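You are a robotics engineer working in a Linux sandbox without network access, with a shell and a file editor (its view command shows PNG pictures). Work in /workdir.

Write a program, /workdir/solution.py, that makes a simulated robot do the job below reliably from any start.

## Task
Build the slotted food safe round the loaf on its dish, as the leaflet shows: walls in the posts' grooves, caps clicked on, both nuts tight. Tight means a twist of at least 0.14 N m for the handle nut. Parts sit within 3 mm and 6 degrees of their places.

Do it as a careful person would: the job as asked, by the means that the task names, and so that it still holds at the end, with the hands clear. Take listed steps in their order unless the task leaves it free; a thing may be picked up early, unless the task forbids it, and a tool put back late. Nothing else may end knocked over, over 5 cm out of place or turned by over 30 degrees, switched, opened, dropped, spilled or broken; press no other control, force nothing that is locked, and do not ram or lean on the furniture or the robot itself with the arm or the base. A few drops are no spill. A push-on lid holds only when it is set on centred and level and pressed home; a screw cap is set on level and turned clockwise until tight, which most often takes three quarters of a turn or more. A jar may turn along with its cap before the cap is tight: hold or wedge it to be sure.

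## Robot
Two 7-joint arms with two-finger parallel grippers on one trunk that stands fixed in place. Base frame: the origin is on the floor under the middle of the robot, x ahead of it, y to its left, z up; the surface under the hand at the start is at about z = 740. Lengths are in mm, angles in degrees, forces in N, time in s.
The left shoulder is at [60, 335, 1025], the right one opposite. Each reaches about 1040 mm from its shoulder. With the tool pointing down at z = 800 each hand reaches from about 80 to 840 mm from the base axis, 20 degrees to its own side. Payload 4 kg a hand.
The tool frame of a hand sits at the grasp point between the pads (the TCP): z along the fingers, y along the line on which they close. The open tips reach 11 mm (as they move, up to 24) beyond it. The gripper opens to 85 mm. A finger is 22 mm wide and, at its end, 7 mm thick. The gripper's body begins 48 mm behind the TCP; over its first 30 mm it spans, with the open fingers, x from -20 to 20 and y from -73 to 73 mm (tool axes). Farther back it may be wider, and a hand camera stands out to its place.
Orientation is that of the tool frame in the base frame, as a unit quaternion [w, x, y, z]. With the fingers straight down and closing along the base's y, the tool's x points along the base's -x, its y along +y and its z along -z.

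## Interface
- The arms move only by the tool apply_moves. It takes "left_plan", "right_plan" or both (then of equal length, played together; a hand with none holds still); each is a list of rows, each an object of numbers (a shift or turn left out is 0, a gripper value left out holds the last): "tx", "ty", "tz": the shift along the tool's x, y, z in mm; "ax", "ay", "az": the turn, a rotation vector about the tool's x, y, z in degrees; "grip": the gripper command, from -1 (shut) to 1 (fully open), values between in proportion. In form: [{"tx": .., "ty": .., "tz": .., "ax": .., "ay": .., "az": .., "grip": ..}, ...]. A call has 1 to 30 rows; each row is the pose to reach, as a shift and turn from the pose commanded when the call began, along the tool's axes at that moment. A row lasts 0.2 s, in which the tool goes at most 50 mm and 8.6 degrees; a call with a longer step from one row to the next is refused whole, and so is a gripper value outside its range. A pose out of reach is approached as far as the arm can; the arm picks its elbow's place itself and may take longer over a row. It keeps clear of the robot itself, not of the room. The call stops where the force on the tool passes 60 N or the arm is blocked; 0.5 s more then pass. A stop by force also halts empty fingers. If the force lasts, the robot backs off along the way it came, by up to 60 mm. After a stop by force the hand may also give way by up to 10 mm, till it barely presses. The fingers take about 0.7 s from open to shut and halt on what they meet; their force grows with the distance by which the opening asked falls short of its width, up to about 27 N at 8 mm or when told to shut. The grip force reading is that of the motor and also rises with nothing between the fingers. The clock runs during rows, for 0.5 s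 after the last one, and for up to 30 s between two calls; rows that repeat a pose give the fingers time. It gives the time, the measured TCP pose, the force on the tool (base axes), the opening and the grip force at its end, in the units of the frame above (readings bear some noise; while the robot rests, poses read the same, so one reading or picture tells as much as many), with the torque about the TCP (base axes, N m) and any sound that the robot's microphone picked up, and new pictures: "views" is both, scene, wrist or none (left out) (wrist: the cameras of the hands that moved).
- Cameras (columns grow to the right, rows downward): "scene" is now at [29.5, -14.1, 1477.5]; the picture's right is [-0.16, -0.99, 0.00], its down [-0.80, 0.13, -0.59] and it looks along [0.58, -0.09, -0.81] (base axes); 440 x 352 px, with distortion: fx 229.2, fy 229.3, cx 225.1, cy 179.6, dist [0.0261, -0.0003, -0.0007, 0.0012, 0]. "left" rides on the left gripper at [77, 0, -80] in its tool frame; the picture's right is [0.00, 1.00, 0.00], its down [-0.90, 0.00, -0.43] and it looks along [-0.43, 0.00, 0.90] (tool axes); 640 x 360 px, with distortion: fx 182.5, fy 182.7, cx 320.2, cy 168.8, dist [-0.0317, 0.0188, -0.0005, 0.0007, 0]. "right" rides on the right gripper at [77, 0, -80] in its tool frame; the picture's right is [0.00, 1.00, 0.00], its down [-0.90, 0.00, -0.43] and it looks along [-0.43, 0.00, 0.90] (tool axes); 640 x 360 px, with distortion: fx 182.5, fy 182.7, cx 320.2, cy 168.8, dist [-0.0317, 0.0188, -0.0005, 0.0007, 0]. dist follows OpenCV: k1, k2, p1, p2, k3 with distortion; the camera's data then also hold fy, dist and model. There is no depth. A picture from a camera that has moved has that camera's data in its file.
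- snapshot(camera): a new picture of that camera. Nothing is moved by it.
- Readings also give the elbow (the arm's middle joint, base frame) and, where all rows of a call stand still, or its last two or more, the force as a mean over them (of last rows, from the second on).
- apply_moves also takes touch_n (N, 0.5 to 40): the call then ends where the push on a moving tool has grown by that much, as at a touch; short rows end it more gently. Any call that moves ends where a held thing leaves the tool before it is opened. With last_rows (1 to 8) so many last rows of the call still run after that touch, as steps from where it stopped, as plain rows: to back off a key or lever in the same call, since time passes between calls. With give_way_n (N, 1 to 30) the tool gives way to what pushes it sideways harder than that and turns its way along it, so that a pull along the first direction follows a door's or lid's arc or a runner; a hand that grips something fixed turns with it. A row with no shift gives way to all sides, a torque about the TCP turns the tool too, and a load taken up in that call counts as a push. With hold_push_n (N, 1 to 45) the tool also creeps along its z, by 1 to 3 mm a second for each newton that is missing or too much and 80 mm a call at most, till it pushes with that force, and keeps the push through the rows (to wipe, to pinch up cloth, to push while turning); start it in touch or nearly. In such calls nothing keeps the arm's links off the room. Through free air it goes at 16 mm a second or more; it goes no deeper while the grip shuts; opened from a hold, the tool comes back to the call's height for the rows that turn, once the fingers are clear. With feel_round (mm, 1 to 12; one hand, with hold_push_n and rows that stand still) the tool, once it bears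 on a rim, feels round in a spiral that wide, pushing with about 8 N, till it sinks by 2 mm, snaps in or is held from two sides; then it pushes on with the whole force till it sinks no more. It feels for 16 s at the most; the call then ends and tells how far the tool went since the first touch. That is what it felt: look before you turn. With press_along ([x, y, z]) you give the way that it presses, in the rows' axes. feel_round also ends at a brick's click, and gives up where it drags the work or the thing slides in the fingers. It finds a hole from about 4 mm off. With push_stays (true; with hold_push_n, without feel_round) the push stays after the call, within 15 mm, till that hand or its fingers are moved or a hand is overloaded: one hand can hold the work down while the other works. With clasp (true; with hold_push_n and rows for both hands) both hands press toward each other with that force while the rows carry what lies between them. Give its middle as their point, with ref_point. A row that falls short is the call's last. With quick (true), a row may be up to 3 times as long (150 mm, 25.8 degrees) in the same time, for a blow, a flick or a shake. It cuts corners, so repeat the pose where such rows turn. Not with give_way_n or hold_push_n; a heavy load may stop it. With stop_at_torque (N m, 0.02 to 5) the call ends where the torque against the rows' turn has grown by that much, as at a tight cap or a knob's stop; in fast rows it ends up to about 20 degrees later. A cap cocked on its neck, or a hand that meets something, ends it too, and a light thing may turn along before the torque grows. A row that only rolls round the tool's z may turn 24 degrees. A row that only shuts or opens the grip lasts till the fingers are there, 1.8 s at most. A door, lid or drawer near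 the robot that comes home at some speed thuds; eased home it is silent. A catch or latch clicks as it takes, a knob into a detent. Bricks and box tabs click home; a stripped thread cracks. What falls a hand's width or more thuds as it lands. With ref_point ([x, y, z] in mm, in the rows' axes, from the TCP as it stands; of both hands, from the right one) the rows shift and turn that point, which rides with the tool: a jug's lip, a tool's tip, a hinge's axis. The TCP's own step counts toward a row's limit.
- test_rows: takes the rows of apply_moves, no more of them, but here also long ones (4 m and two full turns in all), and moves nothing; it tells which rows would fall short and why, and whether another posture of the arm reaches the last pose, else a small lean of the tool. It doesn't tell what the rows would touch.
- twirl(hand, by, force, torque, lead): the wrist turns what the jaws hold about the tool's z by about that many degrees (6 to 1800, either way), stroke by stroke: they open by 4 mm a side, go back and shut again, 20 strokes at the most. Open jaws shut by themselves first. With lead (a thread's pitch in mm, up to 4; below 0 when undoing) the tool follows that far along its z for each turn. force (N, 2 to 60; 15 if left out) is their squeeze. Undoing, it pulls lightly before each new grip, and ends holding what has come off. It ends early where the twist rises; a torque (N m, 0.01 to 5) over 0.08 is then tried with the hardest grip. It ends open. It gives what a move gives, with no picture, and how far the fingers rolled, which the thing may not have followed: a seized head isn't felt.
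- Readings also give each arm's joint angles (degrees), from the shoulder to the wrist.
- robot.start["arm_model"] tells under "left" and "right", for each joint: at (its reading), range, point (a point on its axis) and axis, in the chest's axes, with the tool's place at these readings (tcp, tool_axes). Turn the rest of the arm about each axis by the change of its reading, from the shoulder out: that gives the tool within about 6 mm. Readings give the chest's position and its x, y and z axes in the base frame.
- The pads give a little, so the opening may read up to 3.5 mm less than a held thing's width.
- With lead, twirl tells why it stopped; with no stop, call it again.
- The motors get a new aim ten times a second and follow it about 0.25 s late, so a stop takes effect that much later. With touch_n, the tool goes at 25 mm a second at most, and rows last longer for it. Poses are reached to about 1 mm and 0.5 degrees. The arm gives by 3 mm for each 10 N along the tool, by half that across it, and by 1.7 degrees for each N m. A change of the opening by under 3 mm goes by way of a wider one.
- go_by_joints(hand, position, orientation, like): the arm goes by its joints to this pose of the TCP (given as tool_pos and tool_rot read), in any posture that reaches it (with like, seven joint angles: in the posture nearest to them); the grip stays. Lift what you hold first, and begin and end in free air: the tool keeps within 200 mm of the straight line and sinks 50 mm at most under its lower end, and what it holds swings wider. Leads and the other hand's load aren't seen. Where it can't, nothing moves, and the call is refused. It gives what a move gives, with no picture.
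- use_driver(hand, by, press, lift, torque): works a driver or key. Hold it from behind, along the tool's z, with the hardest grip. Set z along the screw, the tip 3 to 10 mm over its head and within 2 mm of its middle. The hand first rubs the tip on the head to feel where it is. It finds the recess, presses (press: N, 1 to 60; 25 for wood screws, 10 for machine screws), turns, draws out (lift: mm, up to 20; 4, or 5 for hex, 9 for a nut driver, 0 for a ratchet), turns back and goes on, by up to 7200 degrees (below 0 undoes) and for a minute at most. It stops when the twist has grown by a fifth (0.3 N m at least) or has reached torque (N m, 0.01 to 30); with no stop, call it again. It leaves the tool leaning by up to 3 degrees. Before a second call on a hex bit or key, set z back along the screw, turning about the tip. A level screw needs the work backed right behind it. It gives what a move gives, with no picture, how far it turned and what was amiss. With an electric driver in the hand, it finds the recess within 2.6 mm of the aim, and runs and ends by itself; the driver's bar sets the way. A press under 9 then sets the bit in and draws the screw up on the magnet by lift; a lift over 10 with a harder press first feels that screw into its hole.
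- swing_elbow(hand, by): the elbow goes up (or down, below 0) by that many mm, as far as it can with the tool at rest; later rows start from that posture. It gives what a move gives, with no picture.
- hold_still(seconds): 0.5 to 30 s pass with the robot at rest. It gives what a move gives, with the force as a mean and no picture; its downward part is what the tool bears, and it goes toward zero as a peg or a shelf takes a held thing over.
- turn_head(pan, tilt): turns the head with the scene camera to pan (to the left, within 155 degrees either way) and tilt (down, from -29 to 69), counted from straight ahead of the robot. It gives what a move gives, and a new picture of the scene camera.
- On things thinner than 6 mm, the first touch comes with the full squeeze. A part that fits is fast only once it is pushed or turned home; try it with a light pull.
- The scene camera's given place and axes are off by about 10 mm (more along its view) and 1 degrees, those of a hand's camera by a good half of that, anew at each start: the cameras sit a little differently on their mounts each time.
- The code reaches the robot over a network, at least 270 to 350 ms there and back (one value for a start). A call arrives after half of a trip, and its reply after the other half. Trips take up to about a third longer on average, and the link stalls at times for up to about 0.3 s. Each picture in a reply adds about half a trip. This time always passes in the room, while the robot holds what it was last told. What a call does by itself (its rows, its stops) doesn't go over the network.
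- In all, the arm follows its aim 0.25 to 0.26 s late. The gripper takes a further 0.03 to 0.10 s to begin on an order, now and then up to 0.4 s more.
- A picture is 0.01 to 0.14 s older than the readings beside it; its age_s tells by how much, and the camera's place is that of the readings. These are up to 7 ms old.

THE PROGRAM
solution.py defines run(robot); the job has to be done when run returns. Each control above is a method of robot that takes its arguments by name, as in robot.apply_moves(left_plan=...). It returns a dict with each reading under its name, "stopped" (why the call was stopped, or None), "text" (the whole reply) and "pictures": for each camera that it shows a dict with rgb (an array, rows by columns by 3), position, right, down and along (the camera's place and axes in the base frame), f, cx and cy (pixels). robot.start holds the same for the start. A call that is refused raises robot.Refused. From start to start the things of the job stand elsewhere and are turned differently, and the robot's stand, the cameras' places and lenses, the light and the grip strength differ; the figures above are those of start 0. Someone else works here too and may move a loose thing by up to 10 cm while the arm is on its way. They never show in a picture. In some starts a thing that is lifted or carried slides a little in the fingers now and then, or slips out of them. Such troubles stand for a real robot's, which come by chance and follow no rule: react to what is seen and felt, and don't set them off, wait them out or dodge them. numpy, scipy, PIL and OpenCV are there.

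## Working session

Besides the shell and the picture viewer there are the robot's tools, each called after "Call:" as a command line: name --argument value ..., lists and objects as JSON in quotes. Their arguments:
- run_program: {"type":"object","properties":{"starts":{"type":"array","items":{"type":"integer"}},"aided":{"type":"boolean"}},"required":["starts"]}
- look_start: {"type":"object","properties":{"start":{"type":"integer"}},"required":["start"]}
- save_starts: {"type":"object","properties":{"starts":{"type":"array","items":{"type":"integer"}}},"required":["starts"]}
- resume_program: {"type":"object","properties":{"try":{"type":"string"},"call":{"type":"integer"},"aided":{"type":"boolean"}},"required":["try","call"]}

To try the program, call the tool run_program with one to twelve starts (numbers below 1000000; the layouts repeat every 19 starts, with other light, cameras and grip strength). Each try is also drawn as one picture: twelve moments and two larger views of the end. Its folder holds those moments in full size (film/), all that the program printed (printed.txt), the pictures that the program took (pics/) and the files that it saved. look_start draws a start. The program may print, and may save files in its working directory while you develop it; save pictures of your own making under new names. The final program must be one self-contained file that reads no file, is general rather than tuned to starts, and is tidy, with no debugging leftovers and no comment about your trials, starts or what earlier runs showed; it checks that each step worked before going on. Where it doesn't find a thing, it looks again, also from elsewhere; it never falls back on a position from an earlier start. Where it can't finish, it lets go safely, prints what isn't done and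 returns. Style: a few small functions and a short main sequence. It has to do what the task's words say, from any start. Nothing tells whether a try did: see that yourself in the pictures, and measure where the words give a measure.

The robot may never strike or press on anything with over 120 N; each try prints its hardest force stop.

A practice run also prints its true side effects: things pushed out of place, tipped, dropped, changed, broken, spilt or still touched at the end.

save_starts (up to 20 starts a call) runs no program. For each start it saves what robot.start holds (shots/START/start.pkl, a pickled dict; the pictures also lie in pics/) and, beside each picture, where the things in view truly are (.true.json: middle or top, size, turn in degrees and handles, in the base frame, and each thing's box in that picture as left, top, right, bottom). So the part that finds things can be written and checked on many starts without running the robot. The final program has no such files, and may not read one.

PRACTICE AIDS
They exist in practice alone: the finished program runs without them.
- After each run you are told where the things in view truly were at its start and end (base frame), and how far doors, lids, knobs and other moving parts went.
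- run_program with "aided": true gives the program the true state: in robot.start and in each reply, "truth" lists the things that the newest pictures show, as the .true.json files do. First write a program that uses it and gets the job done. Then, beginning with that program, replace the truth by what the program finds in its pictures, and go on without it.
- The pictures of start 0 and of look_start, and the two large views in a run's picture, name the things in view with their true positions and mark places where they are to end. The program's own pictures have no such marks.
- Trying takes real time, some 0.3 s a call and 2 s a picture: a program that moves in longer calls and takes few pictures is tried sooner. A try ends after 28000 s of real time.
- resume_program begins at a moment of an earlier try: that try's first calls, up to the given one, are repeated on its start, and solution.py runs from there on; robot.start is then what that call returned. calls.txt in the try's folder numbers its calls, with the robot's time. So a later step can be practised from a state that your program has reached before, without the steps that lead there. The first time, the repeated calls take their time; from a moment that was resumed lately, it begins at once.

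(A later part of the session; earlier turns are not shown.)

```bash
cd /workdir && cat dev/e_arm.py dev/f_cell.py
```

```text
# ---------------------------------------------------------------- the arms

UPPER, FORE, WRIST, FAR, NEAR = 420.8, 314.3, 309.0, 722.0, 265.0


@cache
def hand_points(opening):
    """Points on the skin of the hand, its camera and the wrist, in the tool frame."""
    return np.vstack([block(low, high, 8 if high[2] > -15 else 13) for low, high in hand(opening).boxes]
                     + [block((50, -25, -110), (105, 25, -62), 13)] + [ring(46, -z, corners=12) for z in range(75, 360, 25)])


def line(a, b, step=45.0, twist=0.0):
    """Poses from a to b, one a row. twist is the turn about the upright on the way, which may pass half a turn."""
    rest = turn_of(inv(flat((0, 0, 0), twist) @ a) @ b)
    rows = int(max(1, np.ceil(norm(b[:3, 3] - a[:3, 3]) / step), np.ceil((abs(twist) + norm(rest)) / 8)))
    poses = [flat((0, 0, 0), twist * f) @ a @ pose(turn=rest * f) for f in np.arange(1, rows + 1) / rows]
    for i, T in enumerate(poses):
        T[:3, 3] = a[:3, 3] + (b - a)[:3, 3] * (i + 1) / rows
    return poses


class Arm:
    def __init__(self, cell, side):
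        start = cell.robot.start
        self.cell, self.side, self.sign = cell, side, 1 if side == 'left' else -1
        self.shoulder = np.add(start['chest position'], start['arm_model'][side]['point'][1])
        self.home = pointing_down((330, 600 * self.sign, 1030), 100 * self.sign)
        self.camera, self.bias = Camera(), np.zeros(3)
        self.miss = np.zeros(3)     # by how much the tool happened to miss its last aim
        self.held, self.in_hand = None, None

    def read(self, name):
        return np.array(self.cell.state[f'{self.side}_{name}'], float)

    @property
    def tool(self):
        T = pose(self.read('tool_pos') + self.bias)
        T[:3, :3] = Rotation.from_quat(np.roll(self.read('tool_rot'), -1)).as_matrix()
        return T

    @property
    def opening(self):
        return float(self.read('opening'))

    @property
    def parked(self):
        return gap(self.tool, self.home) < 30

    def stretch(self, T):
        """From the shoulder to the wrist."""
        return T[..., :3, 3] - WRIST * T[..., :3, 2] - self.shoulder

    def wrist(self, T):
        """With the elbow up: how far the wrist is swivelled and bent, and its roll, which cannot pass 0."""
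        v, y, z = self.stretch(T), T[..., :3, 1], T[..., :3, 2]
        span, side = np.linalg.norm(v, axis=-1, keepdims=True), np.cross(UP, v)
        side /= np.linalg.norm(side, axis=-1, keepdims=True)
        dip = np.arccos(np.clip((FORE ** 2 + span ** 2 - UPPER ** 2) / (2 * FORE * span), -1, 1))
        forearm = v * np.cos(dip) + np.cross(side, v) * np.sin(dip)
        axis = np.cross(forearm, z)
        return between(axis, side), between(forearm, z), np.degrees(np.arctan2((np.cross(y, axis) * z).sum(-1), (axis * y).sum(-1))) % 360

    def twist(self, T):
        """The tool's yaw, counted so that it runs without a jump over the range of the last joint."""
        x, y, _ = self.stretch(T)
        return np.degrees(np.arctan2(y, x)) + self.wrist(T)[2]

    def strain(self, T):
        """0 for an easy pose, 1 at the limit of what the arm can do."""
        span, (swivel, bend, roll) = np.linalg.norm(self.stretch(T), axis=-1), self.wrist(T)
        return np.maximum(0, 1 + np.max([(span - FAR) / 70, (NEAR - span) / 50, (swivel - 85) / 30, (bend - 110) / 10, (25 - bend) / 20,
                                         (abs(roll - 180) - 158) / 25], 0))

    def within_reach(self, T):
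        """The pose, shifted level toward or away from the shoulder as far as needed."""
        v = self.stretch(T)
        low, high = np.sqrt(np.maximum(np.square([NEAR, FAR]) - v[2] ** 2, 0))
        return moved(T, np.r_[v[:2] * (np.clip(norm(v[:2]), low, high) / norm(v[:2]) - 1), 0])

    def rows(self, steps, opening=None, **options):
        """One call, with its rows given as steps in the tool frame. Tells whether it was stopped."""
        plan = [dict(zip(('tx', 'ty', 'tz', 'ax', 'ay', 'az'), map(float, np.r_[T[:3, 3], turn_of(T)]))) for T in steps]
        if opening is not None:
            plan = [dict(row, grip=float(np.clip(opening / 42.6 - 1, -1, 1))) for row in plan]
        aim = moved(self.tool, -self.miss) @ steps[-1]
        self.cell.state = self.cell.robot.apply_moves(**{f'{self.side}_plan': plan}, **options)
        miss = (self.tool - aim)[:3, 3]
        self.miss = miss / 2 if norm(miss) < 1.5 else np.zeros(3)
        return bool(self.cell.state['stopped'])

    def jaws(self, opening):
        self.rows([np.eye(4)], opening)

    def follow(self, poses, opening=None, **options):
        """Goes through poses of the base frame. Tells whether it was stopped."""
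        while poses:
            here = inv(moved(self.tool, -self.miss))
            steps = list(itertools.takewhile(lambda T: norm(turn_of(T)) < 165, (here @ T for T in poses[:30])))
            lead = line(np.eye(4), steps[0], 49)[:-1]
            steps = (lead + steps)[:30]
            poses = poses[len(steps) - len(lead):]
            if self.rows(steps, opening, **options):
                return True
        return False

    def go(self, goal, step=20.0, opening=None, **options):
        """Goes straight to the goal. Tells whether it was stopped."""
        return self.follow(line(self.tool, goal, step), opening, **options)

    def look(self):
        shot = Shot(self.cell.robot.snapshot(camera=self.side)['pictures'][self.side], self.camera)
        self.bias += 0.2 * (shot.tool - self.tool)[:3, 3]
        if self.held:
            self.held.at = shot.tool @ self.in_hand
        shot.things = [Part(part.kind, part.at) for part in self.cell.parts] + [Part(hand(round(self.opening)), shot.tool)]
        return shot

    def skin(self, opening):
        """Points on the hand and on what it holds, in the tool frame."""
        points = hand_points(round(opening))
        return np.r_[points, carry(self.in_hand, self.held.kind.skin)] if self.held else points

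    def route(self, goal, opening):
        """Up, across and down to the goal, as low as leaves room all the way across."""
        start, skin, best = self.tool, self.skin(max(opening or 0, self.opening)), None
        twist = self.twist(goal) - self.twist(start)
        ends = min(self.cell.room([T], skin) for T in (start, goal))
        for height in max(start[2, 3], goal[2, 3]) + np.arange(0, 300, 20):
            a, b = (raised(T, height - T[2, 3]) for T in (start, goal))
            a, b = (T if np.allclose(T, end) else self.within_reach(T) for T, end in ((a, start), (b, goal)))
            across = [self.within_reach(T) for T in line(a, b, 15, twist)[:-1]] + [b]
            room = min(self.cell.room([a] + across, skin), self.cell.room(line(start, a, 15) + line(b, goal, 15), skin) + 30 - ends)
            if best is None or room > best[0] + 1:
                best = room, [start, a] + [self.within_reach(T) for T in line(a, b, 40, twist)[:-1]] + [b, b, goal]
            if room >= 25:
                break
        return [T for a, b in zip(best[1], best[1][1:]) for T in line(a, b)]

    def travel(self, goal, opening=None):
        self.cell.other(self).park()
        if self.follow(self.route(goal, opening) + [goal], opening) or norm((self.tool - goal)[:3, 3]) > 8:
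            raise Trouble(f'the {self.side} hand did not get through: {self.cell.state["stopped"]}')

    def park(self):
        if not self.parked:
            self.follow(self.route(self.home, None))

    def unwind(self):
        """Goes home by the joints, into the posture with the elbow up."""
        try:
            self.cell.state = self.cell.robot.go_by_joints(
                hand=self.side, position=self.home[:3, 3].tolist(), like=[-45, 15, -10, 95, 0, 70, 120],
                orientation=np.roll(Rotation.from_matrix(self.home[:3, :3]).as_quat(), 1).tolist())
        except self.cell.robot.Refused:
            self.park()


# ---------------------------------------------------------------- the work place

class Cell:
    def __init__(self, robot):
        self.robot, self.state = robot, robot.start
        self.arms = [Arm(self, 'right'), Arm(self, 'left')]
        self.parts, self.board, self.base = [], None, None

    def other(self, arm):
        return self.arms[arm is self.arms[0]]

    def loose(self, kind):
        return [part for part in self.parts if part.kind is kind and not part.fitted]

    def near(self, cloud, within, but=()):
        """The distances from the points to the things that may be within so much of them."""
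        low, high, held = cloud.min(0), cloud.max(0), [arm.held for arm in self.arms]
        return [part.distance(cloud) for part in self.parts if part not in but and part not in held
                and norm(part.at[:3, 3] - np.clip(part.at[:3, 3], low, high)) < norm(part.kind.size * np.array([0.5, 0.5, 1])) + within]

    def room(self, poses, points, but=()):
        """The least distance from points riding on these poses to anything that stands about."""
        cloud = np.concatenate([carry(T, points) for T in poses])
        return min([60.0, cloud[:, 2].min() - BOARD] + self.near(cloud, 60, but))

    def ground(self, point):
        """The height of the surface under a point."""
        return BOARD if self.board.distance(np.array([[*point[:2], BOARD - 5]])) < 0 else TABLE

    def views(self, arm, centre):
        """Pictures of the arm's half of the table, from high and low and from opposite sides."""
        shots = []
        for x, y, z, yaw in ((-200, 330, 1130, 30), (-200, 110, 1130, 15), (-80, 20, 1020, 15), (-10, 10, 1010, 100),
                             (100, 130, 1130, 180), (100, 380, 1130, 180)):
            T = pointing_down((centre[0] + x, centre[1] + y * arm.sign, z), yaw * arm.sign) @ pose(-HAND_CAMERA[:3, 3])
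            arm.travel(arm.within_reach(T), 85)
            shots.append(arm.look())
        return shots

    def survey(self):
        rough = rough_base([Shot(picture, Camera()) for picture in self.state['pictures'].values()])
        for arm in self.arms[::-1]:
            arm.unwind()
        self.take_stock(rough, [self.views(arm, rough[:2, 3]) for arm in self.arms])

    def take_stock(self, rough, series):
        shots = sum(series, [])
        bases = [gauge(own, rough) for own in series]
        self.base = quarter_turned(shots, BASE, fit(shots, BASE, bases[0], BASE.loose, (2, 1.5))[0])
        centre = self.base[:2, 3]
        self.parts = [Part(BASE, self.base, True)] + [Part(ROD, self.base @ flat((x, y, 0)), True) for x, y in CORNERS]
        self.board, = detect(shots, PLANK, 1, Chart(centre, (400, 650), 5), self.parts)
        self.parts += detect(shots, LEAFLET, 1, Chart(centre + (200, 0), (130, 550), 2), self.parts)
        for kind, count in KIT.items():
            self.parts += detect(shots, kind, count, Chart(centre - (20, 0), (320, 600), 2), self.parts)
        self.parts += [Part(STANDS[part.kind.name], flat(part.at[:3, 3], yaw_of(part.at))) for part in self.parts if part.kind.name in STANDS]

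    def shift_safe(self, base):
        for part in self.parts:
            if part.fitted:
                part.at = base @ inv(self.base) @ part.at
        self.base = base
```

```bash
cd /workdir && cat dev/g_plan.py dev/h_steps.py
```

```text
# ---------------------------------------------------------------- choosing hand and grip

@dataclass(eq=False)
class Grip:
    tool: np.ndarray                # in the part's frame
    width: float
    cost: float

    @property
    def gape(self):
        return self.width + (18 if self.width > 40 else 13)


def grip_set(point, width, depth, turns, leans, tilts=(0,), aside=(0,)):
    """Grips on a point, with the tips so much past it: round the part, leaning about the closing line, tilted across it."""
    return [Grip(flat((0, 0, 0), turn) @ pose(point, (tilt, 0, 0)) @ pointing_down((0, 0, 0), yaw, lean) @ pose((x, 0, depth - tip(width))),
                 width, min(abs(lean), 45) / 50 + abs(tilt) / 30 + abs(x) / 3)
            for turn, tilt, yaw, lean, x in itertools.product(turns, tilts, (0, 180), leans, aside)]


LEANS, ROUND = (0, -10, 10, -20, 20, -30, 30, -45), range(0, 180, 15)
GRIPS = {DISH: grip_set((0, 39.5, 11), 4, 5, (0, 180), (0, -10, 10)),
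         LOAF: grip_set((0, 0, 26), 52, 9, (0,), LEANS),
         POST: grip_set((0, 0, 70), 20, 15, (0, 90), LEANS),
         WALL: grip_set((0, 0, 73), 3, 13, (0,), LEANS),
         ROOF: grip_set((0, 0, 11), 14, 4.5, (0,), (0, -10, 10)),
         CAP: grip_set((0, 0, 9), 17, 5, ROUND, (0, -12, 12, -24, 24)),
         HANDLE: grip_set((0, 0, 45), 12, 11, (0,), LEANS, (0, -15, 15, -30, 30)),
         NUT: grip_set((0, 0, 7), 20.5, 4.5, ROUND, (0,))}
ENTRY = {DISH: 4, LOAF: 14, POST: ROD_TOP - PLATE, WALL: 85, ROOF: 13, CAP: 9, HANDLE: 18, NUT: 12}


@dataclass
class Move:
    cost: float
    part: Part = None
    arm: Arm = None
    grip: Grip = None
    goal: np.ndarray = None


class Planner:
    """Weighs moves for the things as they stand now."""

    def __init__(self, cell):
        self.cell, self.known = cell, {}

    def crowding(self, T, grip, part):
        """How tight it is for the open hand at a pose and on its way up from there; infinite where it does not fit."""
        key = (T.round(2) + 0).tobytes(), grip.gape, part
            cloud = np.concatenate([carry(raised(T, height), hand_points(round(grip.gape))) for height in (0, 12, 25, 45)])
            sunk = cloud[cloud[:, 2] < BOARD + 0.5]
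            distances = np.array(self.cell.near(cloud, 15, [part]) + [self.cell.board.distance(sunk) if len(sunk) else 15])
            fits = min(distances.min(), cloud[:, 2].min() - TABLE + 0.5) > 1
            self.known[key] = 2 * (np.maximum(1 - distances / 15, 0) ** 2).sum() if fits else np.inf

    def effort(self, tools, lift):
        """What it costs each arm to be at these poses and so much above them."""
        strain = np.array([np.maximum(arm.strain(tools), arm.strain(raised(tools, lift))) for arm in self.cell.arms])
        return np.where((strain < 1) & (tools[..., 2, 2] < -0.45), 2 * strain ** 2, np.inf)

    def best(self, part, grips, goals, lift):
        """The cheapest move of a part to any of the goals."""
        tools = np.array([grip.tool for grip in grips])
        takes, puts = part.at @ tools[None], np.array(goals)[:, None] @ tools
        bounds = self.effort(takes, 45) + self.effort(puts, lift) + [grip.cost for grip in grips]
        best = Move(np.inf, part)
        for a, g, j in zip(*np.unravel_index(np.argsort(bounds, axis=None), bounds.shape)):
            if bounds[a, g, j] >= best.cost:
                break
            cost = bounds[a, g, j] + self.crowding(takes[0, j], grips[j], part)
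            cost += self.crowding(puts[g, j], grips[j], None) if cost < best.cost else 0
            if cost < best.cost:
                best = Move(cost, part, self.cell.arms[a], grips[j], goals[g])
        return best

    def fitting(self, part, place):
        kind = part.kind
        goals = [self.cell.base @ place @ flat((0, 0, 0), turn) for turn in np.arange(0, 360, kind.period or 15)]
        return self.best(part, GRIPS[kind], goals, ENTRY[kind] + 15)

    def next_move(self, kind, places):
        """The move of a part to a place of the safe that leaves the other parts a way too."""
        moves = [[self.fitting(part, place) for part in self.cell.loose(kind)] for place in places]
        pairs = zip(*linear_sum_assignment([[min(move.cost, 99) for move in row] for row in moves]))
        return min((moves[i][j] for i, j in pairs), key=lambda move: move.cost + 0.3 * (move.arm is None or move.arm.parked))


# ---------------------------------------------------------------- taking and putting

PLACES = {DISH: [flat((0, 0, PLATE))],
          LOAF: [flat((0, 0, PLATE + 3))],
          POST: [flat((x, y, PLATE), 180 + 90 * i) for i, (x, y) in enumerate(CORNERS)],
          WALL: [flat((0, 0, 0), 90 * i) @ flat((0, PITCH, PLATE)) for i in range(4)],
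          ROOF: [flat((0, 0, PLATE + 85))],
          CAP: [flat((x, y, PLATE + 89)) for x, y in CORNERS],
          HANDLE: [flat((0, 0, PLATE + 89))],
          NUT: [flat((x, 0, PLATE + 95)) for x in (-STUD, STUD)]}


CLOSE = (3, 2, 1.5)


def take(cell, move):
    arm, part, grip = move.arm, move.part, move.grip
    arm.travel(raised(part.at @ grip.tool, 45), grip.gape)
    shot = arm.look()
    part.at, share = fit([shot], part.kind, part.at, np.minimum(part.kind.loose, (3, 3, 0.3, 2, 2, 10)))
    goal = part.at @ grip.tool
    poses = line(arm.tool, raised(goal, 25), 5)
    if arm.follow(poses + line(poses[-1], goal, 5) + [goal], touch_n=6):
        raise Trouble(f'the fingers met something at the {part.kind.name}')
    arm.jaws(grip.width - 4 if part.kind is LOAF else 0)
    if abs(arm.opening - grip.width + 1) > 3:
        raise Trouble(f'the fingers missed the {part.kind.name}')
    arm.held, arm.in_hand = part, moved(inv(grip.tool), (inv(arm.tool) @ goal)[:3, 3] * (1, 0, 1))
    arm.go(raised(arm.tool, 40), 14)


def look_in_hand(arm):
    shot = arm.look()
    T, share = fit([shot], arm.held.kind, arm.held.at, (2, 0.3, 0.7, 3 if arm.held.kind is HANDLE else 0.3, 2, 0.3), frame=shot.tool)
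    arm.in_hand = inv(shot.tool) @ T
    return shot


def track_safe(cell, shot):
    roofs = [part for part in cell.parts if part.kind is ROOF and part.fitted]
    guide = (roofs + cell.parts)[0]
    T, share = fit([shot], guide.kind, guide.at, (1, 1, 0, 0, 0, 0.4), CLOSE)
    cell.shift_safe(T @ inv(guide.at) @ cell.base)


def lower(arm, goal, entry):
    """Lowers the hand toward the goal till it touches. Tells how far above the goal that is."""
    height, heights = (arm.tool - goal)[2, 3], []
    while height > -4:
        height -= 2 if height < 7 or height > entry - 6 else 5
        heights.append(height)
    arm.follow([raised(goal, height) for height in heights], touch_n=6)
    return (arm.tool - goal)[2, 3]


def feel(arm, push, width):
    arm.rows([np.eye(4)] * 3, hold_push_n=push, feel_round=width, press_along=(-arm.tool[2, :3]).tolist())


def put(cell, move):
    arm, part = move.arm, move.part
    entry, place = ENTRY[part.kind], inv(cell.base) @ move.goal
    arm.travel(raised(move.goal @ inv(arm.in_hand), entry + 15))
    track_safe(cell, look_in_hand(arm))
    goal = cell.base @ place @ inv(arm.in_hand)
    arm.follow(line(arm.tool, raised(goal, entry + 8), 10) + [raised(goal, entry + 4)] * 2)
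    height = lower(arm, goal, entry)
    log('HEIGHT', height, 'off', (arm.tool - goal)[:2, 3])
    if height > {CAP: 5, NUT: 99}.get(part.kind, 2.5):
        feel(arm, 10, 3)
        log('FELT', (arm.tool - goal)[:3, 3])
        height = (arm.tool - goal)[2, 3]
        if height > 3:
            height = lower(arm, moved(goal, (*(arm.tool - goal)[:2, 3], 0)), 0)
    if part.kind is CAP:
        height = press(arm, goal)
    if part.kind is NUT:
        height = screw(arm, goal)
    if height > 2.5:
        raise Trouble(f'the {part.kind.name} stands {height:.1f} mm too high')
    part.at, part.fitted, arm.held = cell.base @ place, True, None
    arm.follow([arm.tool] + line(arm.tool, raised(arm.tool, 45), 15), move.grip.gape)
    shot = arm.look()
    track_safe(cell, shot)
    fit([shot], part.kind, part.at, (2, 2, 0.5, 0.5, 0.5, 3) if part.kind in (LOAF, DISH) else (0.4, 0.4, 2, 0.3, 0.3, 0.5), CLOSE)


def vacant(cell, kind):
    return [place for place in PLACES[kind]
            if not any(part.kind is kind and part.fitted and gap(part.at, cell.base @ place) < 10 for part in cell.parts)]
```

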